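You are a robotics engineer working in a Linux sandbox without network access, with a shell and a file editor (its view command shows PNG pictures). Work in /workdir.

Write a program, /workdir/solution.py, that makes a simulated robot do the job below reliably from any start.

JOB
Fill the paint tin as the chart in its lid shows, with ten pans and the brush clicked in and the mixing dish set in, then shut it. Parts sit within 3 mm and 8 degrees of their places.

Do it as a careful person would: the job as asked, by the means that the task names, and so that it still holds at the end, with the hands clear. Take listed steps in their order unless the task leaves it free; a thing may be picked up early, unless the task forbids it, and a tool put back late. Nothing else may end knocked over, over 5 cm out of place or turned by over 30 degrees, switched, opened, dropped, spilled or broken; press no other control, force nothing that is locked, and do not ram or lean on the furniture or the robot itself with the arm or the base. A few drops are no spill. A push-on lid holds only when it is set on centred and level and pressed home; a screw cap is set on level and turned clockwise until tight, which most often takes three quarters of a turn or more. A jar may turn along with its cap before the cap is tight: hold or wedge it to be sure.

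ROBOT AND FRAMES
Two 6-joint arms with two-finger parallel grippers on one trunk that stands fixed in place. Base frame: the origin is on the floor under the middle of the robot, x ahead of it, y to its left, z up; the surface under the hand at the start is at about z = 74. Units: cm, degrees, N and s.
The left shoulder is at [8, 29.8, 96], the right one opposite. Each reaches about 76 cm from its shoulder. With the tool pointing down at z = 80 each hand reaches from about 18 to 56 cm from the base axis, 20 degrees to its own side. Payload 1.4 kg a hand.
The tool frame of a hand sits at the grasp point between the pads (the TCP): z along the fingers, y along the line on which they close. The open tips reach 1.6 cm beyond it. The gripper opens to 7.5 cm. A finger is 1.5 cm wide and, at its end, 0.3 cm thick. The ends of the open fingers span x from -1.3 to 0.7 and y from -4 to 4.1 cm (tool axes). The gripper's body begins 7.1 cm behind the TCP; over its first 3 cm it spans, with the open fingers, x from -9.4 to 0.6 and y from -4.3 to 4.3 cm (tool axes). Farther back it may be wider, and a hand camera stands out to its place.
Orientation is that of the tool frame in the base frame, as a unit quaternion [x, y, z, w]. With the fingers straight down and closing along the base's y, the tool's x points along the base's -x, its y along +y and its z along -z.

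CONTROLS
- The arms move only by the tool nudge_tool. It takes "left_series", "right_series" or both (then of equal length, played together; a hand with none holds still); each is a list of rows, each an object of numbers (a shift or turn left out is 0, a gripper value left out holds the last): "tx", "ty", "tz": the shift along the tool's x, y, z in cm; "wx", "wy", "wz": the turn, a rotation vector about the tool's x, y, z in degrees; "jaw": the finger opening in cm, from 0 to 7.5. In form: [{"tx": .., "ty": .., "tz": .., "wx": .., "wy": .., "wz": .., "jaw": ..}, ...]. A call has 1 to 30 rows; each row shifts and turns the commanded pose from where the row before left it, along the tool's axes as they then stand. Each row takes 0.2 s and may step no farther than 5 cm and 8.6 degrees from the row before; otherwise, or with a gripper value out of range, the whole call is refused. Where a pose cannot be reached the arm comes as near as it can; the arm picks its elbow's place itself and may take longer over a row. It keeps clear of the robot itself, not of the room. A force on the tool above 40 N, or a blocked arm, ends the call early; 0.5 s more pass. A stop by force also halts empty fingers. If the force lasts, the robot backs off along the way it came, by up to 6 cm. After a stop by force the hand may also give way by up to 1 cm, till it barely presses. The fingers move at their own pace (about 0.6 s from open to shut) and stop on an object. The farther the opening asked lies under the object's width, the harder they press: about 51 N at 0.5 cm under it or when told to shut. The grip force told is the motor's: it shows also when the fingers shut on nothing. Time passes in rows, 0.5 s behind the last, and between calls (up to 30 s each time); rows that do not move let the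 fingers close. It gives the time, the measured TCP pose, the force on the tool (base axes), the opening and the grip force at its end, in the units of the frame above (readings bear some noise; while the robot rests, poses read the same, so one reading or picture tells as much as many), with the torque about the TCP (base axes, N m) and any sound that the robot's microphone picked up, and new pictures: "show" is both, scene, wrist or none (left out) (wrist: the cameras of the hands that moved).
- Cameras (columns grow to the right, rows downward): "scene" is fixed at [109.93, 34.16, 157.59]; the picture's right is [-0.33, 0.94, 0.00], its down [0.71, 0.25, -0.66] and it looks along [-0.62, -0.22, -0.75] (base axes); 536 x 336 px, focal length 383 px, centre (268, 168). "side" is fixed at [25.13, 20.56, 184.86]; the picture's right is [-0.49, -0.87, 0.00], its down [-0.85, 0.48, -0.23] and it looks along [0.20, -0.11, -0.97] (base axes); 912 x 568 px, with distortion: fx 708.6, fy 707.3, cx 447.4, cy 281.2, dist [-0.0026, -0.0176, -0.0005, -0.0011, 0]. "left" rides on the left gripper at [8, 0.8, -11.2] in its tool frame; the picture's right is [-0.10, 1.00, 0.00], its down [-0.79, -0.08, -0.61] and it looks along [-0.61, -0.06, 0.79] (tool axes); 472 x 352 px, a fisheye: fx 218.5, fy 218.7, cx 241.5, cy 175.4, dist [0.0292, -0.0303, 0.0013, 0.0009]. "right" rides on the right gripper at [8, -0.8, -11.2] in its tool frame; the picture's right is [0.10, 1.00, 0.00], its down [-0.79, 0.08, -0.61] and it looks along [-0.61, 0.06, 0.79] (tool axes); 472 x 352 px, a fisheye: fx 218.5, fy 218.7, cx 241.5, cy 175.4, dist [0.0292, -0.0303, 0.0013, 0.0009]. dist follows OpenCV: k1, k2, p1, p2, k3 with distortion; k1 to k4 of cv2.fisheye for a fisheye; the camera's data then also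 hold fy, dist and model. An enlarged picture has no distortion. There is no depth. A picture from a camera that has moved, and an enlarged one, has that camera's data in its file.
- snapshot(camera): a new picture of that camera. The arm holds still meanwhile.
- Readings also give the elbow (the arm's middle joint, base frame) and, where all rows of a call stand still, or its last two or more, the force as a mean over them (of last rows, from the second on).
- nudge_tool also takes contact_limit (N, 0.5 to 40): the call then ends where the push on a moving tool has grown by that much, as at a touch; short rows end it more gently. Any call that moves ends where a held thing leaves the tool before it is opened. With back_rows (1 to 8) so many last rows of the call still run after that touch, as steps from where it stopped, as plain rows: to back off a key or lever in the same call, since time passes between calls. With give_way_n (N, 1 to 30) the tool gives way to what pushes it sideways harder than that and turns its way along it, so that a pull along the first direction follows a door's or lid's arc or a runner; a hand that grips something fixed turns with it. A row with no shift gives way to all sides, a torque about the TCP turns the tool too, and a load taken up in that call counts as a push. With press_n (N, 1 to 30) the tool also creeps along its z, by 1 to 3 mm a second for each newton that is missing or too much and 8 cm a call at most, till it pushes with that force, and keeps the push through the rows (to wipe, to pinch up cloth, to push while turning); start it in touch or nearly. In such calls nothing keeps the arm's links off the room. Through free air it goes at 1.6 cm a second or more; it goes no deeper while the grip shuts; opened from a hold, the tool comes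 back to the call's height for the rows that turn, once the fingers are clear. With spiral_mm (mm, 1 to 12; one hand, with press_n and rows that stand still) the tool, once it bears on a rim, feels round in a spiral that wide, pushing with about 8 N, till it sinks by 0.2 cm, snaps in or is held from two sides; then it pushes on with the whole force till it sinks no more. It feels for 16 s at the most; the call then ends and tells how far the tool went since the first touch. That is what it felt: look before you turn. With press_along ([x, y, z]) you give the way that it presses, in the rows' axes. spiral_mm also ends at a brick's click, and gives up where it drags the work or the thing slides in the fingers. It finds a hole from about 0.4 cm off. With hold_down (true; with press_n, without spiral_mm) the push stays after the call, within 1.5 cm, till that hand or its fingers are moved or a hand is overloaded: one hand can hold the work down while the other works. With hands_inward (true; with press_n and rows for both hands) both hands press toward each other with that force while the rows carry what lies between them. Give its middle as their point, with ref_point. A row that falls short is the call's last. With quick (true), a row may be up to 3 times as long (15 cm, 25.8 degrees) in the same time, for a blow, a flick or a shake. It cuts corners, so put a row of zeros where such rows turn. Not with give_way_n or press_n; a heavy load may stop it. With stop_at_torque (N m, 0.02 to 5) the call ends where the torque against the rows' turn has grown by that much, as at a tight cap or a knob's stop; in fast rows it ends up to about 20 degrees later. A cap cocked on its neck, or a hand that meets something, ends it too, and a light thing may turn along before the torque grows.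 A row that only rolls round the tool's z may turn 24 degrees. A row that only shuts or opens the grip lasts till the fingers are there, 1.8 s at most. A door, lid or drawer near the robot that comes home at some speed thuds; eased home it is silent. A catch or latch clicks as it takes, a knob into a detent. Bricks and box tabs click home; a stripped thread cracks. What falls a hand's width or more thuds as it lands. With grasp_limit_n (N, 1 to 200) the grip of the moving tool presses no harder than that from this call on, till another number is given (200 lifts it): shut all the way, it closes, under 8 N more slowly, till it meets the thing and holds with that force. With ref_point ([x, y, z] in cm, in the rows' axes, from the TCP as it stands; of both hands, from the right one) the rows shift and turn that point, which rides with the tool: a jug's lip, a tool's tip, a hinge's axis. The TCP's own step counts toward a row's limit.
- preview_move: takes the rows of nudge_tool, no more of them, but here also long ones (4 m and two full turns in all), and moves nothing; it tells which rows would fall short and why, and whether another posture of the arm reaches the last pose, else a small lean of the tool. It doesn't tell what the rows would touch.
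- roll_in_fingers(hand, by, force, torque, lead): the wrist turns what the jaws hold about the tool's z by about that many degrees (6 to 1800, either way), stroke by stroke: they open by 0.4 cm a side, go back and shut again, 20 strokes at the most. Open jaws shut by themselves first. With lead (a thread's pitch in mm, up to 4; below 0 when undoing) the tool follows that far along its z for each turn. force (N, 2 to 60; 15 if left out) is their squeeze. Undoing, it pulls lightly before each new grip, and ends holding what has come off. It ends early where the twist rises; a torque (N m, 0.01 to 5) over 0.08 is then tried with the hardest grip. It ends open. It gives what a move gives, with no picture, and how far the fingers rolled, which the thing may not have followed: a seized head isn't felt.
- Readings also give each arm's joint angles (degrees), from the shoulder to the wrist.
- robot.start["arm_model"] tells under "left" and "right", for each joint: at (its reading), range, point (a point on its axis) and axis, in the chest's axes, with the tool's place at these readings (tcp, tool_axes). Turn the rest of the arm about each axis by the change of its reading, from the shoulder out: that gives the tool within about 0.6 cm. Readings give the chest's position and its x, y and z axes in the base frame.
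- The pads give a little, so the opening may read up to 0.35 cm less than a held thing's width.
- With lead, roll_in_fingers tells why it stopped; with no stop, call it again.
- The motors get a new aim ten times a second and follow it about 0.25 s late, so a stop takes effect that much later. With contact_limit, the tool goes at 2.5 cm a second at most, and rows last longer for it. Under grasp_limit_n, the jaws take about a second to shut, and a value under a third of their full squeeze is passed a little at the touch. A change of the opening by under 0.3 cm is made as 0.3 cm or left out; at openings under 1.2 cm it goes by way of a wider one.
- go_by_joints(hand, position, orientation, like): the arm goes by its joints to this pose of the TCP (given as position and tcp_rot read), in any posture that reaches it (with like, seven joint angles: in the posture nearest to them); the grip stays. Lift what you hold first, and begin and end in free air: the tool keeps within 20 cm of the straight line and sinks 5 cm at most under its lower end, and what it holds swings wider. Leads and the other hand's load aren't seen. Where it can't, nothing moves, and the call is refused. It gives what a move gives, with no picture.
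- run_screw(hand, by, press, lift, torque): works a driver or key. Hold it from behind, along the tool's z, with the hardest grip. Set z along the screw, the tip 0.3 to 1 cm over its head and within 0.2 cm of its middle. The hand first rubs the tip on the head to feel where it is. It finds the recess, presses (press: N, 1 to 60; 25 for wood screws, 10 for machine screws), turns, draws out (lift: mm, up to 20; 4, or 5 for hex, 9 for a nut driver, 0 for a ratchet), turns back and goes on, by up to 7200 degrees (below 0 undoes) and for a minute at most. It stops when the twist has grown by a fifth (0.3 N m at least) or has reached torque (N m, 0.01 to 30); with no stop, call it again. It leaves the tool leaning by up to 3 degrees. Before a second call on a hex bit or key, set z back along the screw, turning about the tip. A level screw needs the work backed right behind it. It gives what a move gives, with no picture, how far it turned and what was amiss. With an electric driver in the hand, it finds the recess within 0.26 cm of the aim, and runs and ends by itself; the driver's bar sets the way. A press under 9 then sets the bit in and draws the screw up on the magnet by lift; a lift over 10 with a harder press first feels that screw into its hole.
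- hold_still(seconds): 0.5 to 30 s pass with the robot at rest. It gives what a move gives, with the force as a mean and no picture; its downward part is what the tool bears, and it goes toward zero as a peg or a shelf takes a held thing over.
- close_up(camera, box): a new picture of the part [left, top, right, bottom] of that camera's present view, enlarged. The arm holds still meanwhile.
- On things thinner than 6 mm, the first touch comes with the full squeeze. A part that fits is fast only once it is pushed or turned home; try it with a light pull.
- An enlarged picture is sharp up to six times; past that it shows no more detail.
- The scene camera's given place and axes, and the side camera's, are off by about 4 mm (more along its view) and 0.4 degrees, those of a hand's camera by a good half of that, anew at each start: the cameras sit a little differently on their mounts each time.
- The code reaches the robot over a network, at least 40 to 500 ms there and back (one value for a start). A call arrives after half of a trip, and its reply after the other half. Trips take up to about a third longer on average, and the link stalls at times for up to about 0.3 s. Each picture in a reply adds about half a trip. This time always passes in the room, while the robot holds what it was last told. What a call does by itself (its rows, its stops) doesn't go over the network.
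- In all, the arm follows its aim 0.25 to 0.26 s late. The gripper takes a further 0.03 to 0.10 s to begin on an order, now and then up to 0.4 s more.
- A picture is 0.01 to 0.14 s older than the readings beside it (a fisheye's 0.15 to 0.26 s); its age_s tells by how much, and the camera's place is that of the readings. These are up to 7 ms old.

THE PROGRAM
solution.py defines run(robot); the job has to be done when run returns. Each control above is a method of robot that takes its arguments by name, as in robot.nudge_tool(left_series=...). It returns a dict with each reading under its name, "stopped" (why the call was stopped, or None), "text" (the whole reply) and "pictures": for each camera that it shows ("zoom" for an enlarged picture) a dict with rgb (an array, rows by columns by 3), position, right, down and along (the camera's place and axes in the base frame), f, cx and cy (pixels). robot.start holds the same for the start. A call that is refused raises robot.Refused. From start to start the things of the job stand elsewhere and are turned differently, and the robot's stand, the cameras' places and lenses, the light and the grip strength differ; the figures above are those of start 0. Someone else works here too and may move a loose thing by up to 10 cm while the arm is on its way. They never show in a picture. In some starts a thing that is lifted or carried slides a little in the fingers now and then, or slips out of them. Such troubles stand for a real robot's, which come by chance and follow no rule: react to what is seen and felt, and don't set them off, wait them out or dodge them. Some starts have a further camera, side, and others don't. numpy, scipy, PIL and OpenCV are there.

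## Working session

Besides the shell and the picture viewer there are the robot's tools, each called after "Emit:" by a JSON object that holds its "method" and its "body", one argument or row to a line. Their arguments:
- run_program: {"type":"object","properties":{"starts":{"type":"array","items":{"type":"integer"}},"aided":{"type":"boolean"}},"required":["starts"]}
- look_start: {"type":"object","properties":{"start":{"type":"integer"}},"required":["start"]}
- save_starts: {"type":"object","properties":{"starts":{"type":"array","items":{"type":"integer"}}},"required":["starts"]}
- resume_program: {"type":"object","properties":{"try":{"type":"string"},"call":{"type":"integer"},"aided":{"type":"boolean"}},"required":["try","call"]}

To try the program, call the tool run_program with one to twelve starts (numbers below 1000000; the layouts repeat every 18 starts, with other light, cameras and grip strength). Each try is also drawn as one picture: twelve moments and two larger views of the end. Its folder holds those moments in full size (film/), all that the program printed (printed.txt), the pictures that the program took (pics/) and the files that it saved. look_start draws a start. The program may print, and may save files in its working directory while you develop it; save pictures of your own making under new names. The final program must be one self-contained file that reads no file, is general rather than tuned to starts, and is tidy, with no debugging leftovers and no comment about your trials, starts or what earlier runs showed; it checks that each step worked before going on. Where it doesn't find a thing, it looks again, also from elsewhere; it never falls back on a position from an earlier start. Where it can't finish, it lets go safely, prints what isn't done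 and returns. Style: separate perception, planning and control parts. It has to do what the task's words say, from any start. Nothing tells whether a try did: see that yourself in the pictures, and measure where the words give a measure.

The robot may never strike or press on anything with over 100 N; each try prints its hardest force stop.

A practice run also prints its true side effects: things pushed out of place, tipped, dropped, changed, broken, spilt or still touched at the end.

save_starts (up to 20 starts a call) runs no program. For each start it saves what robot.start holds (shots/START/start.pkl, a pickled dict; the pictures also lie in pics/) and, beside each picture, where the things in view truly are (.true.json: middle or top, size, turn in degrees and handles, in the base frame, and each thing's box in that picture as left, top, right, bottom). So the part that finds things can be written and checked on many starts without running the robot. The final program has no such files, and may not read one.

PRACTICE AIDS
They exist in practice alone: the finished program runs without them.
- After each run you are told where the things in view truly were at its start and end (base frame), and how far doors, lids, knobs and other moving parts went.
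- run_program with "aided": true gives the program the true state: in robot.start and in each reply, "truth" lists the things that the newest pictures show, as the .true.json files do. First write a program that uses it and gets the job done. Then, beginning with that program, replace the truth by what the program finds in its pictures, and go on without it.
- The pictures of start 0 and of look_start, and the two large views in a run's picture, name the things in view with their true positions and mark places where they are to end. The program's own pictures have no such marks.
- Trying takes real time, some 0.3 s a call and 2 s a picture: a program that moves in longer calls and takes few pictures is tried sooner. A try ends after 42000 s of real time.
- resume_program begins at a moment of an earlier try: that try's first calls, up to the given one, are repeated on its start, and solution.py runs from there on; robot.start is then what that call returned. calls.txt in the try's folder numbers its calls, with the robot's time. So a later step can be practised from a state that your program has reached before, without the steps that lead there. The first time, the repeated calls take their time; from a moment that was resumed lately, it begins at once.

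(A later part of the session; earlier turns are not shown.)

```bash
cd /workdir && cat src/d_find.py src/e_parts.py src/f_refit.py src/g_scene.py
```

```text
# =============================================================================
# Perception: finding the tin
# =============================================================================


def tin_template(cell):
    """How white the open tin is from above, about its hinge, with zero mean."""
    x, y = np.meshgrid(np.arange(-9.0, 9.01, cell), np.arange(-12.0, 12.01, cell) + 5.9)
    white = np.zeros(x.shape, np.float32)
    white[(np.abs(x) < 8.45) & (np.abs(y) < 5.45)] = 0.8
    white[(np.abs(x) < 8.3) & (np.abs(y - LID_Y) < 5.3)] = 1.0
    for cell_x, cell_y in CELLS:
        white[(np.abs(x - cell_x) < 0.9) & (np.abs(y - LID_Y - cell_y) < 1.7)] = 0.1
    white -= ndimage.gaussian_filter(white, 1.5 / cell, mode="constant", cval=0.35)
    return white - white.mean()


def search_tin(view, guess, span, turns, cell):
    """The pose near the guess, within a span and by one of the turns, that looks most like the tin."""
    template = tin_template(cell)
    best, best_pose = -np.inf, guess
    for angle in turns:
        hinge = guess @ shift(y=5.9) @ spin(z=angle)
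        x_range, y_range = (-9.0 - span, 9.01 + span), (-12.0 - span, 12.01 + span)
        image, seen = view.plan_view(hinge @ shift(z=0.5), x_range, y_range, cell)
        white, seen = image.min(axis=2).astype(np.float32), seen.astype(np.float32)
        blurred = [cv2.GaussianBlur(a, (0, 0), 1.5 / cell) for a in (white * seen, seen)]
        detail = (white - blurred[0] / (blurred[1] + 1e-3)) * seen
        _, score, _, spot = cv2.minMaxLoc(cv2.matchTemplate(detail, template, cv2.TM_CCORR))
        if score > best:
            best, best_pose = score, hinge @ shift(spot[0] * cell - span, spot[1] * cell - span - 5.9)
    return best_pose


def fit_tin(view, guess, raised=0.0, reaches=(1.0, 0.8, 0.6, 0.45, 0.3, 0.2, 0.12, 0.1)):
    return fit_edges([(view, tin_edges)], guess, [2, 2, 2, 6, 6, 6, 2], reaches, [raised])


def best_tin(view, guesses, raised, chart):
    """The first good fit of the open tin from any of the guesses, else the best fair one, or None."""
    fair = []
    for guess, options in guesses:
        fit = fit_tin(view, guess, raised, **options)
        if fit.share > 0.68 and fit.count > 80 and fit.pose[2, 2] > 0.9 and shows_chart(view, fit, chart):
            if fit.share > 0.85:
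                return fit
            fair.append(fit)
    return max(fair, key=lambda fit: fit.share, default=None)


def find_tin(view, guess, span, chart=None):
    """The fit of the open tin, turned any way, within a span of the guess; or None."""
    def guesses():
        for height in (0.0, -2.0, 2.0):
            rough = search_tin(view, shift(z=height) @ guess, span, np.arange(0, 360, 8), 0.5)
            for flip in (0, 180):
                flipped = rough @ HINGE @ spin(z=flip) @ inverse(HINGE)
                yield search_tin(view, flipped, 1.5, (-6, -3, 0, 3, 6), 0.25), {}

    return best_tin(view, guesses(), 0.0, chart)


def track_tin(view, guess, raised, chart):
    """The fit of the open tin, searched the more widely the less it is where it was; or None."""
    def guesses():
        yield guess, {"reaches": (0.25, 0.2, 0.12, 0.1)}
        yield guess, {}
        for start in (guess, pose(turn([0, 0, heading(guess[:3, 0])]), [*guess[:2, 3], TABLE_Z + 0.8])):
            for height in (0.0, -1.7, 1.7):
                yield search_tin(view, shift(z=height) @ start, 4.5, (-8, -4, 0, 4, 8), 0.25), {}

    return best_tin(view, guesses(), raised, chart) or find_tin(view, guess, 13.0, chart)
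# =============================================================================
# Perception: finding the parts and telling their colours
# =============================================================================

# Each paint's colour as a share of the white beside it.
PAINTS = {"yellow": (1.0, 0.85, 0.14), "orange": (1.0, 0.55, 0.14), "red": (0.86, 0.12, 0.17),
          "pink": (0.98, 0.46, 0.73), "purple": (0.5, 0.23, 0.71), "blue": (0.18, 0.36, 0.8),
          "teal": (0.08, 0.69, 0.72), "green": (0.26, 0.66, 0.15), "brown": (0.54, 0.3, 0.12),
          "black": (0.13, 0.13, 0.14), "grey": (0.62, 0.65, 0.68), "white": (1.0, 1.0, 0.98)}
GLARES = np.linspace(0.0, 0.4, 9)


class Part:
    """A part as last seen. A pan whose paint is not in sight has the name "blank"."""

    def __init__(self, name, part_pose, share=1.0, half=None):
        self.name, self.pose, self.share = name, part_pose, share
        self.half = {"dish": DISH_HALF, "brush": BRUSH_HALF}.get(name, PAN_HALF) if half is None else half

    @property
    def position(self):
        return self.pose[:3, 3]

    @property
    def corners(self):
        return apply(self.pose, box_corners(self.half))

    @property
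    def upright(self):
        return self.pose[2, 2] > 0.62

    def at(self, part_pose):
        return Part(self.name, part_pose, self.share, self.half)

    def apart(self, place):
        """The level distance of the part's middle from a place."""
        return length((self.position - place)[:2])

    def distance(self, points):
        """How far points are from the part's box."""
        outside = np.abs(apply(inverse(self.pose), points)) - self.half
        return np.linalg.norm(np.maximum(outside, 0.0), axis=-1)


def colour_costs(colour):
    """How badly each paint explains a colour, allowing for shade and for glare."""
    costs = []
    for paint in PAINTS.values():
        options = (np.array(paint) ** 2 + GLARES[:, None] ** 2) ** 0.5
        gains = options @ colour / np.sum(options ** 2, 1)
        misses = np.linalg.norm(options * gains[:, None] - colour, axis=1)
        costs.append(np.min((misses / 0.07) ** 2 + (np.log(gains + 1e-3) / 0.17) ** 2 + (GLARES / 0.25) ** 2))
    return np.array(costs)


def face_points(half_x, half_y, z):
    x, y = np.meshgrid(np.linspace(-half_x, half_x, 5), np.linspace(-half_y, half_y, 7))
    return np.column_stack([x.ravel(), y.ravel(), np.full(x.size, z)])


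def paint_name(view, pan):
    """The name of the paint in a pan at this pose."""
    paint = np.median(view.colours(view.project(apply(pan, face_points(0.55, 1.1, 0.47)))), 0)
    rim = np.concatenate([np.linspace(a, b, 8) for a, b, _ in rectangle_sides([0, 0, 0.5], 0.9, 1.45, 0.2)])
    white = view.colours(view.project(apply(pan, rim)))
    white = white[np.argsort(white.sum(1))[len(white) // 2:]].mean(0)
    return list(PAINTS)[int(np.argmin(colour_costs(paint / np.maximum(white, 1.0))))]


def chart_costs(view, fit):
    """For each of CELLS, how badly each paint explains its patch in the lid; None if out of sight."""
    costs = []
    for x, y in CELLS:
        patch = fit.pose @ lid_frame(fit.extra[0]) @ shift(x, LID_Y + y, CHART_Z)
        inside = apply(patch, face_points(0.55, 1.2, 0.0))
        beside = apply(patch @ shift(y=np.sign(y) * 2.05), face_points(0.6, 0.05, 0.0))
        seen = view.in_sight(inside), view.in_sight(beside)
        if min(seen[0].mean(), seen[1].mean()) < 0.4:
            costs.append(None)
            continue
        colour, white = (np.median(view.colours(view.project(points[keep])), 0)
                         for points, keep in zip((inside, beside), seen))
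        costs.append(colour_costs(colour / np.maximum(white, 1.0)))
    return costs


def read_chart(view, fit):
    """The paint that the chart shows for each of CELLS; None if it cannot be read."""
    costs = chart_costs(view, fit)
    if any(cost is None for cost in costs):
        return None
    cells, paints = linear_sum_assignment(costs)
    return [list(PAINTS)[i] for i in paints] if np.array(costs)[cells, paints].max() < 25 else None


def shows_chart(view, fit, chart):
    """Whether most patches in sight have the colours that they should have at this fit."""
    if chart is None:
        return True
    agree = [list(PAINTS)[int(cost.argmin())] == name
             for name, cost in zip(chart, chart_costs(view, fit)) if cost is not None]
    return sum(agree) >= 0.5 * len(agree)


def paint_outlines(view, scale):
    """Corners of four-sided patches, as large as a pan's paint, that a white rim encloses."""
    white = cv2.GaussianBlur(view.rgb.min(axis=2), (0, 0), 0.7).astype(np.float32)
    size = int(0.8 * scale) | 1
    white /= cv2.blur(cv2.dilate(white, np.ones((size, size))), (size, size)) + 1.0
    rgb = cv2.GaussianBlur(view.rgb, (0, 0), 0.7).astype(np.float32)
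    greyness = rgb.min(axis=2) / (rgb.max(axis=2) + 15.0)
    masks = [white < level for level in (0.35, 0.45, 0.55, 0.65, 0.73, 0.8, 0.87)]
    masks += [greyness < level for level in (0.35, 0.5, 0.65)]
    found = []
    for mask in masks:
        for contour in cv2.findContours(mask.astype(np.uint8), cv2.RETR_LIST, cv2.CHAIN_APPROX_SIMPLE)[0]:
            area = -cv2.contourArea(contour, oriented=True)
            if not 0.6 < area / scale ** 2 < 9.0:
                continue
            hull = cv2.convexHull(contour)
            if area < 0.88 * cv2.contourArea(hull) or len(hull) < 4:
                continue
            corners = cv2.approxPolyN(hull, 4).reshape(-1, 2).astype(np.float32)
            if (area > 0.88 * cv2.contourArea(corners) and view.shows(corners).all()
                    and all(length(corners.mean(0) - c.mean(0)) > 0.1 * scale for c in found)):
                found.append(corners)
    return found


def poses_from_outline(view, corners):
    """The poses of a pan that put its paint's corners at these pixels."""
    rays = view.rays(corners)
    ahead = unit(rays.mean(0))
    across = unit(np.cross(view.pose[:3, 1], ahead))
    camera = pose(np.column_stack([across, np.cross(ahead, across), ahead]), view.position)
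    rays = rays @ camera[:3, :3]
    flat = rays[:, :2] / rays[:, 2:]
    if cv2.contourArea(flat.astype(np.float32), oriented=True) > 0:
        flat = flat[::-1]
    model = np.array([[1, 1, 0], [-1, 1, 0], [-1, -1, 0], [1, -1, 0]]) * np.r_[PAINT_HALF, 0]
    poses = []
    for first in (0, 1):
        _, turns, shifts, _ = cv2.solvePnPGeneric(model, np.roll(flat, first, 0), np.eye(3), None,
                                                  flags=cv2.SOLVEPNP_IPPE)
        poses += [camera @ pose(cv2.Rodrigues(r)[0], t.ravel()) @ shift(z=-PAN_HALF[2])
                  for r, t in zip(turns, shifts) if np.isfinite(r).all()]
    return poses


def fit_block(view, model, guess, reaches=(0.15, 0.1, 0.06, 0.04, 0.03)):
    return fit_edges([(view, model)], guess, [1, 1, 1, 15, 15, 15], reaches)


def at_height(view, part_pose, height):
    """Whether a part's distance suits a part that lies at about this height."""
    return abs(part_pose[2, 3] - height) < 1.0 + 0.09 * length(part_pose[:3, 3] - view.position)


def find_pans(view, near):
    """The pans whose paint shows in an enlarged picture of the surroundings of a point."""
    parts = []
    for corners in paint_outlines(view, view.scale_at(near)):
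        fits = [fit_block(view, pan_edges, guess) for guess in poses_from_outline(view, corners)
                if abs(guess[2, 3] - near[2]) < 0.25 * length(near - view.position)]
        parts += [Part(paint_name(view, fit.pose), fit.pose, fit.share + 0.1 * (fit.pose[2, 2] - 1))
                  for fit in fits if fit.count > 60 and at_height(view, fit.pose, near[2])]
    return best_apart([part for part in parts if part.share > 0.55])


def best_apart(parts):
    """Of parts that claim the same place, the ones that fit best."""
    kept = []
    for part in sorted(parts, key=lambda part: -part.share):
        if all(part.apart(other.position) > 1.4 for other in kept):
            kept.append(part)
    return kept


def patches(view, mask, height, least):
    """Middle, yaw of the short side and sizes of the patches of a mask, laid on a level plane."""
    found = []
    for contour in cv2.findContours(mask.astype(np.uint8), cv2.RETR_EXTERNAL, cv2.CHAIN_APPROX_SIMPLE)[0]:
        points = view.onto_plane(contour[:, 0], shift(z=height))[:, :2].astype(np.float32)
        if len(points) > 3 and cv2.contourArea(points) > least:
            middle, (a, b), yaw = cv2.minAreaRect(points)
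            found.append((np.r_[middle, height], yaw if a < b else yaw + 90, min(a, b), max(a, b)))
    return found


def white_patches(view, near):
    white = cv2.GaussianBlur(view.rgb.min(axis=2), (0, 0), 1.5).astype(np.float32)
    ground, top = np.median(white[view.cover == 0]), np.percentile(white, 99.8)
    masks = [cv2.morphologyEx((white > ground + level * (top - ground)).astype(np.uint8), cv2.MORPH_OPEN,
                              np.ones((5, 5))) for level in (0.3, 0.6)]
    return [patch for mask in masks for patch in patches(view, mask, near[2] + 0.3, 1.2)]


COARSE = (0.7, 0.5, 0.35, 0.2, 0.1, 0.06, 0.04)


def dish_sights(view, dish):
    """The view for the dish's border, and with its light tones spread out for the wells."""
    top = np.percentile(view.sample(view.whiteness, view.project(apply(dish, face_points(1.3, 4.0, 0.55)))), 85)
    light = view.in_channel((view.whiteness / max(top, 0.05) - 0.55) / 0.5)
    return [(view, dish_edges), (light, lambda eye, _: WELL_EDGES)]


def fit_dish(view, guess, spread=(1, 1, 1, 5, 5, 10), reaches=COARSE):
    border = fit_edges([(view, dish_edges)], guess, spread, reaches[:-2])
    return fit_edges(dish_sights(view, border.pose), border.pose, spread, (0.2, 0.12, 0.08, 0.05))


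def find_dish(view, near):
    """The dish, as a list of one or none."""
    fits = [fit_dish(view, pose(turn([0, 0, yaw]), middle - 0.3 * UP))
            for middle, yaw, short, long in white_patches(view, near) if 7.0 < long < 11.0 and 2.0 < short < 5.5]
    return best_apart([Part("dish", fit.pose, fit.share) for fit in fits
                       if fit.share > 0.6 and fit.count > 90 and at_height(view, fit.pose, near[2])])[:1]


LIES = [spin(x=180), spin(y=90), spin(y=-90), spin(x=90), spin(x=-90)]


def find_toppled(view, near, known):
    """Pans that lie on a side or face down, among the white patches of a picture."""
    parts = []
    for middle, yaw, short, long in white_patches(view, near):
        if long > 5.0 or any(part.distance(middle) < 0.7 for part in known):
            continue
        for lie, angle in itertools.product(LIES, (0, 90)):
            guess = pose(turn([0, 0, yaw + angle]), middle - 0.3 * UP) @ lie
            facing = unit(apply(inverse(guess), view.position))[2] > 0.2
            fit = fit_edges([(view, pan_edges if facing else pan_outline)], guess,
                            [0.7, 0.7, 0.7, 6, 6, 6], COARSE[1:])
            if fit.share > 0.7 and fit.count > 25 and at_height(view, fit.pose, near[2]):
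                parts.append(Part(paint_name(view, fit.pose) if facing else "blank", fit.pose, fit.share))
    return best_apart(parts)


def brush_sights(view):
    """The view measured by the handle's red and by the ferrule's gold, each with its edges."""
    r, g, b = np.moveaxis(view.rgb.astype(np.float32), 2, 0)
    red = (r - 2.2 * g + 0.8 * np.minimum(b, g)) / (r + 20)
    gold = (g - 0.5 * r - 0.8 * b) / (g + 30)
    return [(view.in_channel(red / 0.6), handle_edges), (view.in_channel(gold / 0.25 + 0.3), ferrule_edges)]


def shows_ferrule(sights, brush):
    """Whether the handle's red gives way to gold where this pose of the brush has its ferrule."""
    (red, _), (gold, _) = sights
    points = apply(brush, np.outer(np.linspace(2.1, 3.2, 8), [0, 1, 0]))
    pixels = red.project(points)
    return (red.in_sight(points).mean() > 0.7 and np.median(red.sample(red.whiteness, pixels)) < 0.4
            and np.median(gold.sample(gold.whiteness, pixels)) > 0.45)


def find_brush(view, near):
    """The brush, as a list of one or none."""
    sights = brush_sights(view)
    size = int(0.35 * view.scale_at(near)) | 1
    red = cv2.morphologyEx((sights[0][0].whiteness > 0.5).astype(np.uint8), cv2.MORPH_CLOSE, np.ones((size, size)))
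    parts = []
    for middle, yaw, short, long in patches(view, red, near[2] + 0.4, 2.0):
        if 5.0 < long < 9.0 and short < 1.8:
            for flip in (0, 180):
                guess = pose(turn([0, 0, yaw + flip]), middle) @ shift(y=1.7)
                fit = fit_edges(sights, guess, [1, 1, 1, 4, 0.01, 8], COARSE[1:])
                if fit.share > 0.55 and shows_ferrule(sights, fit.pose):
                    parts.append(Part("brush", fit.pose, fit.share))
    return sorted(parts, key=lambda part: -part.share)[:1]


def find_parts(view, near):
    """All the parts in an enlarged picture of the surroundings of a point."""
    parts = find_dish(view, near) + find_brush(view, near)
    parts += [pan for pan in find_pans(view, near) if all(part.distance(pan.position) > 0.3 for part in parts)]
    return parts + find_toppled(view, near, parts)


def find_spots(view):
    """Places on the table where something small stands out from its ground, the plainest first."""
    cell, span = 0.3, 45.0
    plane = shift(*view.position[:2], LYING_Z)
    image, seen = view.plan_view(plane, (-span, span), (-span, span), cell)
    lab = cv2.cvtColor(image, cv2.COLOR_RGB2LAB)
    ground = cv2.medianBlur(lab, 27).astype(np.float32)
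    change = lab - ground
    change[..., 0] *= np.where(change[..., 0] > 0, 0.6, 0.3)
    strength = cv2.GaussianBlur(np.linalg.norm(change, axis=2), (0, 0), 1.5)
    grain = cv2.medianBlur(np.minimum(10 * strength, 255).astype(np.uint8), 35) / 10
    strength *= cv2.erode(seen.astype(np.uint8), np.ones((5, 5))) / (1.5 + grain)
    peaks = (strength == cv2.dilate(strength, np.ones((13, 13)))) & (strength > 1.5)
    rows, columns = np.nonzero(peaks)
    order = np.argsort(-strength[peaks])
    places = np.column_stack([columns * cell - span, rows * cell - span, 0 * rows])[order]
    return list(zip(apply(plane, places), strength[peaks][order]))


def is_bare(view, place, radius):
    """Whether a picture shows one even colour all round a place."""
    image, seen = view.plan_view(pose(position=place), (-radius, radius), (-radius, radius), 0.2)
    image = cv2.medianBlur(image, 5).astype(np.float32)
    colour = np.median(image[seen], 0) if seen.mean() > 0.8 else np.inf
    return bool(np.abs(image[seen] - colour).max(initial=0) < 14 + 0.15 * np.mean(colour) < np.inf)
# =============================================================================
# Perception: measuring a known part anew, where it lies or in the fingers
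# =============================================================================

FINE = (0.15, 0.1, 0.06, 0.04, 0.03)


def fit_part(view, part, spread, reaches, pan_model=pan_edges):
    """The fit of a part's edges, starting from where the part is taken to be."""
    if part.name == "dish":
        return fit_dish(view, part.pose, spread, reaches)
    if part.name == "brush":
        return fit_edges(brush_sights(view), part.pose, np.multiply(spread, [1, 1, 1, 1, 0.001, 1]), reaches)
    facing = part.name != "blank" and unit(apply(inverse(part.pose), view.position))[2] > 0.1
    return fit_edges([(view, pan_model if facing else pan_outline)], part.pose, spread, reaches)


def refit_part(view, part, starts, spread, enough, pan_model=pan_edges):
    """The part as a view shows it, searched from a few starting poses; None if none fits."""
    best = None
    for start in starts:
        for reaches in (FINE, (0.5, 0.35, 0.25) + FINE):
            fit = fit_part(view, part.at(part.pose @ start), spread, reaches, pan_model)
            if fit.count > 25 and (best is None or fit.share > best.share):
                best = fit
        if best is not None and best.share > enough + 0.2:
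            break
    return Part(part.name, best.pose, best.share) if best is not None and best.share > enough else None


def refit_lying(view, part):
    starts = [shift()] + [shift(*(0.6 * sign * axis)) for axis in np.eye(3) for sign in (-1, 1)]
    return refit_part(view, part, starts, [1, 1, 1, 4, 4, 5], 0.5 if part.name == "brush" else 0.6)


def refit_held(view, part):
    """A held part; it may have slid along the pads or turned about the line on which they close."""
    if part.name in ("dish", "brush"):
        spread = [0.1, 0.8, 0.4, 8, 1.5, 1.5]
        starts = [shift(y=y) @ spin(x=pitch) for y, pitch in ((0, 0), (0, 8), (0, -8), (0.8, 0), (-0.8, 0))]
        return refit_part(view, part, starts, spread, 0.5)
    bare = copy.copy(view)
    bare.cover = np.zeros_like(view.cover)
    starts = [shift(), shift(z=-0.3), spin(y=15), spin(y=-15), shift(x=0.4), shift(x=-0.4)]
    return refit_part(bare, part, starts, [0.4, 0.1, 0.4, 1.5, 10, 1.5], 0.65, held_pan_edges)


def refit_seated(view, part):
    """A part in the tin, where only its top stands out from its neighbours."""
    if part.name in ("dish", "brush"):
        return refit_part(view, part, [shift()], [0.5, 0.5, 0.5, 4, 4, 4], 0.45)
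    found = refit_part(view, part, [shift()], [0.5, 0.5, 0.5, 4, 4, 4], 0.55, lambda eye, _: paint_edges(eye))
    return found if found is not None and paint_name(view, found.pose) == part.name else None


def fit_fingers(view, tool, jaw):
    """Where the fingers are in a hand camera's picture, as a pose of the tool."""
    view.cover[:] = 0
    sights = [(view, lambda eye, _: finger_edges(jaw, eye))]
    starts = [shift()] + [shift(x, y) for x in (-0.4, 0.0, 0.4) for y in (-0.35, 0.0, 0.35)]
    return max((fit_edges(sights, tool @ start, [0.3, 0.3, 0.3, 0.01, 0.01, 0.01], (0.35, 0.25) + FINE[:-1])
                for start in starts), key=lambda fit: fit.share)
# =============================================================================
# Perception: what is known of the table
# =============================================================================


class Scene:
    """The tin, the loose parts and the parts already in the tin, as last seen."""

    def __init__(self):
        self.tin, self.raised, self.chart = None, 0.0, None
        self.loose, self.seated = [], set()
        self.fence = None

    @property
    def seats(self):
        """Each part's pose in the tin, in the order of the leaflet: two rows, dish, brush."""
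        seats = {}
        for row in (range(5), range(5, 10)):
            for i in sorted(row, key=lambda i: length(apply(self.tin, [*CELLS[i], 0])[:2])):
                seats[self.chart[i]] = shift(*CELLS[i], TIN_FLOOR + PAN_HALF[2])
        return {**seats, "dish": DISH_SEAT, "brush": BRUSH_SEAT}

    def get(self, name):
        return max((part for part in self.loose if part.name == name), key=lambda part: part.share, default=None)

    def missing(self):
        return [name for name in self.seats if name not in self.seated and self.get(name) is None]

    def forget(self, part):
        self.loose = [other for other in self.loose if other.name != part.name or other.apart(part.position) > 3.0]

    def on_tin(self, place, margin):
        x, y, _ = apply(inverse(self.tin), place)
        return abs(x) < TIN_HALF[0] + margin and abs(y - TIN_HALF[1]) < 2 * TIN_HALF[1] + margin

    def absorb(self, parts, tin_too=False):
        """Take in newly seen parts; those on the tin only if asked, and never the chart's patches."""
        for part in parts:
            if part.name in self.seated or self.on_tin(part.position, 0.0) and not (
                    tin_too and part.name != "blank" and part.share > 0.75 and not self.is_patch(part)):
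                continue
            if part.name == "blank" and any(other.name != "blank" and other.distance(part.position) < 1.5
                                            for other in self.loose):
                continue
            self.loose = [other for other in self.loose if other.apart(part.position) >
                          (5.0 if other.name == part.name != "blank" else 1.5 + (other.name == "blank"))]
            self.loose.append(part)

    def is_patch(self, part):
        if part.name not in self.chart:
            return False
        x, y = CELLS[self.chart.index(part.name)]
        return part.apart(apply(self.tin, [x, LID_Y + y, CHART_Z])) < 1.0 and part.share < 0.9

    def seated_parts(self):
        return [Part(name, self.tin @ seat) for name, seat in self.seats.items() if name in self.seated]

    def obstacles(self, part):
        """Boxes that the fingers have to keep clear of when they take a part."""
        boxes = [other for other in self.loose if other.name != "blank" and other.apart(part.position) > 1.0]
        for middle in (0.0, LID_Y):
            for a, b, _ in rectangle_sides([0, middle, TIN_RIM / 2], *(TIN_HALF - 0.15), 0.0):
                half = np.abs(b - a) / 2 + [0.15, 0.15, TIN_RIM / 2]
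                boxes.append(Part("wall", self.tin @ pose(position=(a + b) / 2), half=half))
        return [box for box in boxes + self.seated_parts() if box.distance(part.position) < 8.0]

    def set_fence(self):
        """Take the strip in which the parts lie as known ground; the leaflet stands beyond it."""
        points = np.concatenate([part.corners for part in self.loose if part.name in self.seats])[:, :2]
        middle, (a, b), angle = cv2.minAreaRect(points.astype(np.float32))
        normal = turn([0, 0, angle + 90 * (a > b)])[:, 0]
        normal *= np.sign(normal[:2] @ middle)
        self.fence = normal, float(np.max(points @ normal[:2])) + 1.5
```

```bash
cd /workdir && cat src/h_kin.py src/i_grasp.py src/m_arm.py
```

```text
# =============================================================================
# Planning: the arm's kinematics
# =============================================================================

MOVING_JOINTS = [0, 1, 3, 4, 5, 6]
SQUARE_POSTURE = np.array([0.0, 0.0, 90.0, 90.0, 90.0, 0.0])
DOWN = np.diag([-1.0, 1.0, -1.0])
LEAST_BEND = 19.0


def hand_turn(yaw, tilt=0.0):
    """The tool pointing down, turned about the vertical, its tips swung away from its camera."""
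    return turn([0, 0, yaw]) @ turn([0, -tilt, 0]) @ DOWN


class Kinematics:
    """One arm's forward and inverse kinematics, from the model that the robot gives.

    The joints are: swivel, shoulder, elbow, wrist pitch, wrist yaw and roll.
    """

    def __init__(self, start, hand):
        model = start["arm_model"][hand]
        chest = pose(np.array(start["chest axes"]).T, start["chest position"])
        self.home = np.array(model["at"])[MOVING_JOINTS]
        self.low, self.high = np.array(model["range"])[MOVING_JOINTS].T
        self.points = apply(chest, np.array(model["point"])[MOVING_JOINTS])
        self.axes = unit(np.array(model["axis"])[MOVING_JOINTS] @ chest[:3, :3].T)
        u, _, vt = np.linalg.svd(np.array(model["tool_axes"]).T)
        self.tool = chest @ pose(u @ vt, model["tcp"])

        tool, points, axes = self.chain(SQUARE_POSTURE)
        self.shoulder = np.r_[points[0, :2], points[1, 2]]
        self.facing = heading(points[3] - points[0])
        ahead = turn([0, 0, self.facing])[:, 0]
        wrist = np.r_[points[5, :2], points[4, 2]]
        self.wrist = apply(inverse(tool), wrist)
        self.offset = (points[1] - points[0]) @ ahead
        self.links = [length(b - a) for a, b in zip(points[1:4], [*points[2:4], wrist])]
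        self.straight = 90.0 - angle_between(points[3] - points[2], UP)
        self.signs = np.sign([axes[0, 2], axes[4] @ ahead, axes[5] @ tool[:3, 2]])

    def chain(self, joints):
        """The tool's pose, and a point on and the direction of each joint's axis."""
        rotation, offset = np.eye(3), np.zeros(3)
        points, axes = np.empty((6, 3)), np.empty((6, 3))
        for i in range(6):
            points[i], axes[i] = rotation @ self.points[i] + offset, rotation @ self.axes[i]
            rotation = rotation @ turn(self.axes[i] * (joints[i] - self.home[i]))
            offset = points[i] - rotation @ self.points[i]
        return pose(rotation, offset) @ self.tool, points, axes

    def forward(self, joints):
        return self.chain(joints)[0]

    def jacobian(self, joints, point=None):
        """The shift of the TCP, or of a given point, per degree of each joint."""
        tool, points, axes = self.chain(joints)
        return np.radians(np.cross(axes, (tool[:3, 3] if point is None else point) - points)).T

    def solve(self, tools):
        """The joints, elbow up, for one pose or many; too far a pose gives a straight arm."""
        tools = np.asarray(tools)
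        wrist = tools[..., :3, :3] @ self.wrist + tools[..., :3, 3] - self.shoulder
        swivel = np.arctan2(wrist[..., 1], wrist[..., 0])

        def in_plane(v):
            c, s = np.cos(swivel), np.sin(swivel)
            return v[..., 0] * c + v[..., 1] * s, v[..., 1] * c - v[..., 0] * s, v[..., 2]

        out, side, up = in_plane(tools[..., :3, 2])
        pitch, yaw = np.arctan2(out, up) % (2 * np.pi), np.arcsin(np.clip(side, -1, 1))
        out, side, up = in_plane(tools[..., :3, 1])
        roll = np.arctan2(up * np.sin(pitch) - out * np.cos(pitch),
                          side * np.cos(yaw) - (out * np.sin(pitch) + up * np.cos(pitch)) * np.sin(yaw))
        upper, fore, hand = self.links
        out = np.hypot(wrist[..., 0], wrist[..., 1]) - self.offset - hand * np.sin(pitch)
        up = wrist[..., 2] - hand * np.cos(pitch)
        bend = np.arccos(np.clip((out ** 2 + up ** 2 - upper ** 2 - fore ** 2) / (2 * upper * fore), -1, 1))
        lift = np.arctan2(out, up) - np.arctan2(fore * np.sin(bend), upper + fore * np.cos(bend))
        swivel, lift, bend, pitch, yaw, roll = np.degrees([swivel, lift, bend, pitch, yaw, roll])
        elbow = bend + self.straight
        return np.stack([self.signs[0] * (swivel - self.facing), lift, elbow, pitch - lift - elbow,
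                         90.0 + self.signs[1] * yaw, self.signs[2] * roll], -1)

    def strain(self, tools):
        """A cost for poses near the arm's limits; infinite for those beyond them."""
        joints = self.solve(tools)
        margin = np.minimum(joints - self.low, self.high - joints).min(-1)
        elbow = joints[..., 2]
        cost = np.maximum(10.0 - margin, 0.0) / 4 + (np.maximum(42.0 - elbow, 0.0) / 12) ** 2
        return np.where((margin > 3.0) & (elbow > LEAST_BEND), cost, np.inf)
# =============================================================================
# Planning: how to take a part, and where to put it down on the way
# =============================================================================

HOVER = 5.0
TILTS = (-26, -18, -10, -3, 4, 11, 18, 25, 32, 38)
FAR_TILTS = (43, 48, 52)
DETOUR_COST = 7.0
LEAFLET_SLOPE = 0.27

# Outer points of the gripper's body, its camera and the wrist, in the tool's frame.
HAND_POINTS = np.array([[x, y, -7.1] for x in (-9.4, 0.6) for y in (-4.3, 4.3)]
                       + [[10.4, y, -12.0] for y in (-2.5, 2.5)]
                       + [[12.5, 0.0, -16.6], [-9.0, -4.0, -17.0], [-9.0, 4.0, -17.0]])


def carried(poses, points):
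    """Points as each of many poses carries them."""
    return points @ np.swapaxes(poses[..., :3, :3], -1, -2) + poses[..., None, :3, 3]


def beyond_fence(fence, tools):
    """How far the hand reaches into the space where the leaflet may stand."""
    if fence is None:
        return np.zeros(np.shape(tools)[:-2])
    points = carried(tools, HAND_POINTS)
    return np.maximum((points @ fence[0] - fence[1] - LEAFLET_SLOPE * (points[..., 2] - TABLE_Z)).max(-1), 0.0)


def finger_points(opening, ups=(0.0, 0.5, 1.0, 1.6)):
    return np.array([[x, side * (opening / 2 + y), TIP_Z - up] for up in ups for side in (-1, 1)
                     for x in (-0.6 - 0.75 * up, 0.6) for y in (0.0, 0.28 + 0.18 * up)])


def grasp_tool(tilt, lean, opening, depth):
    """The tool round the origin, closing along y, with its lowest corner a depth below."""
    level = pose(hand_turn(0, tilt)) @ shift(0.1 - np.clip(tilt / 70, -0.5, 0.55), 0, -TIP_Z)
    lowest = apply(spin(x=lean) @ level, finger_points(opening, (0.0,)))[:, 2].min()
    return spin(x=lean) @ shift(z=-(depth + lowest) / np.cos(np.radians(lean))) @ level


class Grasp:
    """A way to take a part. tool is in the part's frame; lying has z up and y across the fingers."""

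    def __init__(self, lying, width, depth, tilt, lean=0.0, twist=0.0, fits_seat=False):
        self.lying, self.width, self.tilt, self.lean, self.fits_seat = lying, width, tilt, lean, fits_seat
        twisted = np.radians(abs(twist))
        self.opening = width / np.cos(twisted) + 1.3 * np.tan(twisted) + (1.7 if width > 1.5 else 0.9)
        self.tool = lying @ spin(z=twist) @ grasp_tool(tilt, lean, self.opening, depth)
        self.cost = ((tilt - 6) / 24) ** 2 + (lean / 9) ** 2 + (twist / 20) ** 2

    def miss(self, part, tool):
        """How far a tool is from this grasp, as a share of what may be allowed."""
        error = (tool[:3, 3] - (part.pose @ self.tool)[:3, 3]) @ (part.pose @ self.lying)[:3, :3]
        return float(np.max(np.abs(error) / [0.25, 0.45 if self.width > 1.5 else 0.2, 0.12]))


def grasps_of(part):
    """All the ways to take a part as it lies."""
    if part.name == "brush":
        return [Grasp(shift(y=-0.9) @ spin(z=yaw), 0.9, 0.36, tilt, lean, fits_seat=True)
                for yaw in (-90, 90) for tilt in TILTS[1:-2] for lean in range(-32, 33, 4)]
    axis = int(np.argmax(np.abs(part.pose[2, :3])))
    up = np.eye(3)[axis] * np.sign(part.pose[2, axis])
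    grasps = []
    for across, sign in itertools.product({0, 1, 2} - {axis}, (-1, 1)):
        closing, width = np.eye(3)[across] * sign, 2 * part.half[across]
        if width > 6.0:
            continue
        lying = pose(np.column_stack([np.cross(closing, up), closing, up]))
        if up[2] > 0 and across == (part.name != "dish"):
            grasps += [Grasp(lying, width, part.half[2] - 0.46, tilt, fits_seat=True) for tilt in TILTS]
        grasps += [Grasp(lying, width, 0.25 if axis == 2 else 0.0, tilt, lean, twist) for tilt in TILTS + FAR_TILTS
                   for lean in (-8, 0, 8) for twist in ((-40, -20, 0, 20, 40) if tilt > 35 else (0,))]
    return grasps


def pose_cost(kin, tools, fence=None):
    """The cost of bringing the tool down to each of these poses."""
    return ((kin.strain(tools) + kin.strain(shift(z=HOVER) @ tools)) / 2
            + (beyond_fence(fence, tools) / 2.0) ** 2)


def take_costs(kin, scene, part, grasps):
    tools = part.pose @ np.array([grasp.tool for grasp in grasps])
    fingers = carried(tools, np.array([finger_points(grasp.opening) for grasp in grasps]))
    ground = part.corners[:, 2].min()
    costs = pose_cost(kin, tools, scene.fence) + [grasp.cost for grasp in grasps]
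    costs += (np.maximum(ground + 0.05 - fingers[..., 2].min(-1), 0.0) / 0.07) ** 2
    costs += (np.maximum(ground + 2.5 - carried(tools, HAND_POINTS)[..., 2].min(-1), 0.0) / 0.5) ** 2
    for box in scene.obstacles(part):
        costs += (np.maximum(0.5 - box.distance(fingers).min(-1), 0.0) / 0.13) ** 2
    return costs


def seat_choices(name, seat, tool):
    """The poses in the tin that count as seated for a part held by this tool (in its frame)."""
    if name == "brush":
        roll = np.degrees(np.arctan2(-tool[0, 2], -tool[2, 2]))
        return [(seat @ spin(y=lean - roll), (lean / 7) ** 2) for lean in (0, -7, 7, -14, 14)]
    return [(seat, 0.0), (seat @ spin(z=180), 0.0)]


def plan_seat(kin, scene, name, tool):
    """The cost and the pose in the tin of the best way to seat a part held by this tool."""
    seats, costs = zip(*seat_choices(name, scene.seats[name], tool))
    costs = pose_cost(kin, scene.tin @ np.array(seats) @ tool) + costs
    return costs.min(), seats[int(costs.argmin())]


def seat_costs(kin, scene, name, grasps):
    return np.array([plan_seat(kin, scene, name, grasp.tool)[0] + ((grasp.tilt - 5) / 24) ** 2
                     if grasp.fits_seat and name in scene.seats else np.inf for grasp in grasps])


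def righting_tilts(grasp):
    """The tilts at which a toppled pan, taken by this grasp, falls toward upright when set down."""
    paint = grasp.lying[2, :3]
    if paint[2] < -0.5:
        return [tilt for tilt in TILTS + FAR_TILTS[:2] if abs(tilt - grasp.tilt) >= 70]
    return [tilt for tilt in TILTS if (tilt - grasp.tilt) * paint[0] >= 44]


def plan_grasp(kin, scene, part, direct=True, near=None):
    """The cost of the best grasp of a part, the grasp, and whether it leads straight to the seat.

    Of grasps that are about as good, one turned like the tool pose near is chosen.
    """
    grasps = grasps_of(part)
    if not part.upright:
        grasps = [grasp for grasp in grasps if righting_tilts(grasp)] or grasps
    onward = seat_costs(kin, scene, part.name, grasps) if direct else np.full(len(grasps), np.inf)
    costs = take_costs(kin, scene, part, grasps) + np.minimum(onward, DETOUR_COST)
    if near is not None:
        likeness = np.einsum("ij,nij->n", (inverse(part.pose) @ near)[:3, :3], [g.tool[:3, :3] for g in grasps])
        costs += np.sqrt(np.maximum(3.0 - likeness, 0.0))
    best = int(np.argmin(costs))
    return costs[best], grasps[best], bool(onward[best] < DETOUR_COST)


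def set_down_holds(part, grasp):
    """The tool's possible poses, in the frame of the part lying flat, when it puts the part down."""
    if part.upright or not righting_tilts(grasp):
        return [grasp.tool if part.upright else inverse(grasp.lying) @ grasp.tool]
    across = spin(z=90 * (grasp.width < 2.5))
    return [across @ grasp_tool(tilt, 0, grasp.width, -0.3) for tilt in righting_tilts(grasp)]


def free_places(scene):
    """Places among the parts that nothing known is near."""
    normal, far = scene.fence
    along = np.cross(UP, normal)
    middle = scene.tin[:3, 3] @ along
    places = np.array([normal * (far - back) + along * (middle + side) + LYING_Z * UP
                       for back in np.arange(6.0, 36.0, 2.5) for side in np.arange(-30.0, 30.1, 2.5)])
    clear = np.array([not scene.on_tin(place, 5.5) for place in places])
    for part in scene.loose:
        clear &= part.distance(places) > (4.0 if part.name == "blank" else 5.0)
    return places[clear]


def plan_set_downs(kin, kins, scene, name, holds):
    """Tool poses, best first, that put a part down where one of the arms can take it to its seat.

    holds lists the tool's possible poses in the frame of the part lying upright.
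    """
    places = free_places(scene)
    lies = np.array([pose(turn([0, 0, yaw]), place) for place in places for yaw in range(0, 360, 15)])
    grasps = [grasp for grasp in grasps_of(Part(name, shift())) if grasp.fits_seat and not grasp.lean]
    onward = np.full(len(lies), 30.0)
    for other in kins:
        for grasp, cost in zip(grasps, seat_costs(other, scene, name, grasps)):
            if cost < DETOUR_COST:
                onward = np.minimum(onward, cost + grasp.cost + pose_cost(other, lies @ grasp.tool, scene.fence))
    back = scene.fence[1] - lies[:, :3, 3] @ scene.fence[0]
    onward += ((back - 16.0) / 10.0) ** 2 + np.linalg.norm((lies - scene.tin)[:, :2, 3], axis=1) / 40.0
    costs = np.array([onward + pose_cost(kin, lies @ hold, scene.fence) for hold in holds])
    plans = []
    while len(plans) < 8 and np.isfinite(costs).any():
        hold, lie = np.unravel_index(np.argmin(costs), costs.shape)
        plans.append((lies[lie], holds[hold]))
        costs[:, np.linalg.norm((lies - lies[lie])[:, :2, 3], axis=1) < 3.0] = np.inf
    return plans


def within_reach(kin, scene, part):
    """The part; or, if it seems to lie just beyond reach, the part drawn a little nearer."""
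    if part.apart(kin.shoulder) < 60.0 or np.isfinite(plan_grasp(kin, scene, part, False)[0]):
        return part
    return part.at(pose(position=3.0 * unit((kin.shoulder - part.position) * [1, 1, 0])) @ part.pose)
# =============================================================================
# Control: one arm
# =============================================================================

ROW_SHIFT, ROW_TURN, CALL_ROWS = 4.5, 8.0, 30

# Per joint: how far friction keeps it from its aim (degrees) and its stiffness (N cm a degree).
PLAY = np.array([0.4, 1.15, 0.65, 0.8, 0.8, 0.6])
STIFFNESS = np.array([140.0, 140.0, 140.0, 17.5, 17.5, 17.5])
SHOULDER = np.eye(6)[1]


def line_between(a, b, shift_step, turn_step=ROW_TURN):
    """Poses from a (left out) to b, on a straight line."""
    run, swing = b[:3, 3] - a[:3, 3], turn_vector(a[:3, :3].T @ b[:3, :3])
    count = max(1, int(np.ceil(max(length(run) / shift_step, length(swing) / turn_step))))
    return [pose(a[:3, :3] @ turn(swing * t), a[:3, 3] + run * t)
            for t in np.arange(1, count + 1) / count]


class Arm:
    """Moves one arm through absolute poses and keeps its newest readings."""

    def __init__(self, robot, side):
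        self.robot, self.side = robot, side
        self.kin = Kinematics(robot.start, side)
        self.sounds = []
        self._note(robot.start)
        self.command = self.tool.copy()
        self.lag, self.landings = np.zeros(6), 0

    def _note(self, reply):
        side = self.side
        self.reply = reply
        self.tool = pose(Rotation.from_quat(reply[side + "_tcp_rot"]).as_matrix(), reply[side + "_position"])
        self.jaw = reply[side + "_grip_width"]
        self.force = np.array(reply[side + "_contact_force"])
        self.sounds += [line for line in reply.get("text", "").splitlines() if line.startswith("heard")]

    @property
    def joints(self):
        return self.kin.solve(self.tool)

    def heard(self, *words):
        """Whether one of these sounds was picked up since this was last asked."""
        sounds, self.sounds = " ".join(self.sounds), []
        return any(word in sounds for word in words)

    def play(self, poses, jaw=None, **options):
        """Command the poses, a row each. False if the robot stopped early."""
        rows, last = [], self.command
        for target in poses:
            for m in line_between(last, target, ROW_SHIFT):
                row = dict(zip(("tx", "ty", "tz", "wx", "wy", "wz"), map(float, step_between(last, m))))
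                rows.append(row if jaw is None else {**row, "jaw": float(jaw)})
                last = m
        for first in range(0, len(rows), CALL_ROWS):
            series = {self.side + "_series": rows[first:first + CALL_ROWS]}
            self._note(self.robot.nudge_tool(**series, **options))
            if self.reply["stopped"] or "out of reach" in self.reply["text"]:
                self.command = self.tool.copy()
                return False
        self.command = last
        return True

    def play_joints(self, path, **options):
        return self.play([self.kin.forward(joints) for joints in path], **options)

    def glide(self, target, step=3.5, **options):
        return self.play(line_between(self.command, target, step) + [target], **options)

    def grip(self, jaw, **options):
        return self.play([self.command], jaw=jaw, **options)

    def travel(self, target, fence=None, **options):
        """Go through free air to a pose: by the joints, at evenly changing height, inside the fence."""
        start, end = self.kin.solve([self.command, target])
        ends = np.array([self.command, target])
        count = int(np.ceil(max(length(ends[1, :3, 3] - ends[0, :3, 3]) / 3.2, np.abs(end - start).max() / 6.5, 1)))
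        path = []
        for t in np.arange(1, count) / count:
            tool = self.kin.forward(start + t * (end - start))
            tool[2, 3] = ends[:, 2, 3] @ [1 - t, t]
            if fence is not None:
                excess = beyond_fence(fence, tool) - beyond_fence(fence, ends).max()
                tool[:3, 3] -= fence[0] * np.clip(excess, 0.0, 10.0 * np.sin(np.pi * t))
            path.append(tool)
        arrived = self.play(path + [target] * 2, **options)
        self.resync()
        return arrived

    def resync(self):
        """Name the commanded pose outright, so that the rows' rounding does not add up."""
        try:
            self._note(self.robot.go_by_joints(
                hand=self.side, position=self.command[:3, 3].tolist(),
                orientation=Rotation.from_matrix(self.command[:3, :3]).as_quat().tolist(),
                like=np.insert(self.kin.solve(self.command), 2, 0.0).tolist()))
        except self.robot.Refused:
            self.command = self.tool.copy()
        self.landings = min(self.landings, 1)

    def land(self, target, rise, **options):
        """Come down onto a pose so that each joint arrives from one side, its friction made up for."""
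        goal = self.kin.solve(target)
        jacobian = self.kin.jacobian(goal)
        way = np.array([1.0, -1.0, -1.0, 1.0, -np.sign(jacobian[:, 0] @ jacobian[:, 4]) or 1.0, 1.0])
        lead = way * (2 * PLAY + [0.5, 1, 1, 1.5, 1.2, 1.5])
        lead[1] = rise / jacobian[2, 1] - 2 * PLAY[1]
        end = goal - way * PLAY + self.lag
        haste = np.array([3, 1, 3, 1.5, 3, 3])
        path = [end + lead * [0, 1, 0, 0, 0, 0]] * 2 + [end + lead] * 3
        path += [end + lead * np.clip(1 - t * haste, 0, 1) for t in (1 / 3, 2 / 3, 1, 1)]
        arrived = self.play_joints(path, **options)
        miss = self.joints - goal
        if arrived and np.abs(miss).max() < 2.5:
            self.landings += 1
            self.lag = np.clip(self.lag - miss / min(self.landings, 5), -2.0, 2.0)
        return arrived

    def swung(self, joints, drop):
        """The joints after the shoulder alone has lowered the tool by so much."""
        joints = np.array(joints)
        joints[1] += drop / -self.kin.jacobian(joints)[2, 1]
        return joints

    def sink(self, drop, pace=0.5):
        """Lower the tool, or raise it, by the shoulder alone, while friction holds the other joints."""
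        end = self.swung(self.joints, drop) + self.lag + SHOULDER * PLAY * np.sign(drop)
        run = SHOULDER * (self.kin.solve(self.command) - end)
        return self.play_joints([end + run * t for t in np.linspace(1, 0, int(abs(drop) / pace) + 3)[1:]] + [end])

    def feel_down(self, most):
        """Lower the tool until it rests on something."""
        top = self.tool[2, 3]
        while top - self.tool[2, 3] < most:
            height = self.tool[2, 3]
            if not self.sink(1.0) or height - self.tool[2, 3] < 0.35:
                return True
        return False

    def press(self, direction, point, forces):
        """Push with a point that is in touch, a row for each force, bending each joint by its share."""
        joints = self.joints
        give = np.degrees(self.kin.jacobian(joints, point).T @ direction) / STIFFNESS
        return self.play_joints([joints + self.lag + SHOULDER * PLAY + give * force for force in forces])

    def relax(self):
        """Stop pushing, without moving."""
        return self.play_joints([self.joints + self.lag] * 2)

    def rise(self, height):
        """Lift the tool straight up from where it is."""
        start = self.kin.forward(self.joints + self.lag)
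        path = self.kin.solve([shift(z=z) @ start for z in np.linspace(0, height, int(height / 1.3) + 2)[1:]])
        if not self.play_joints(list(path - SHOULDER * PLAY)):
            self.glide(shift(z=height) @ self.tool)
            self.resync()

    def follow(self, poses, **options):
        """Go along a smooth path, each joint aimed ahead by as much as friction holds it back."""
        path = self.kin.solve([self.tool] + list(poses))
        ahead = PLAY * np.tanh(np.gradient(path, axis=0) / 0.15)
        return self.play_joints((path + ahead + self.lag)[1:], **options)
```

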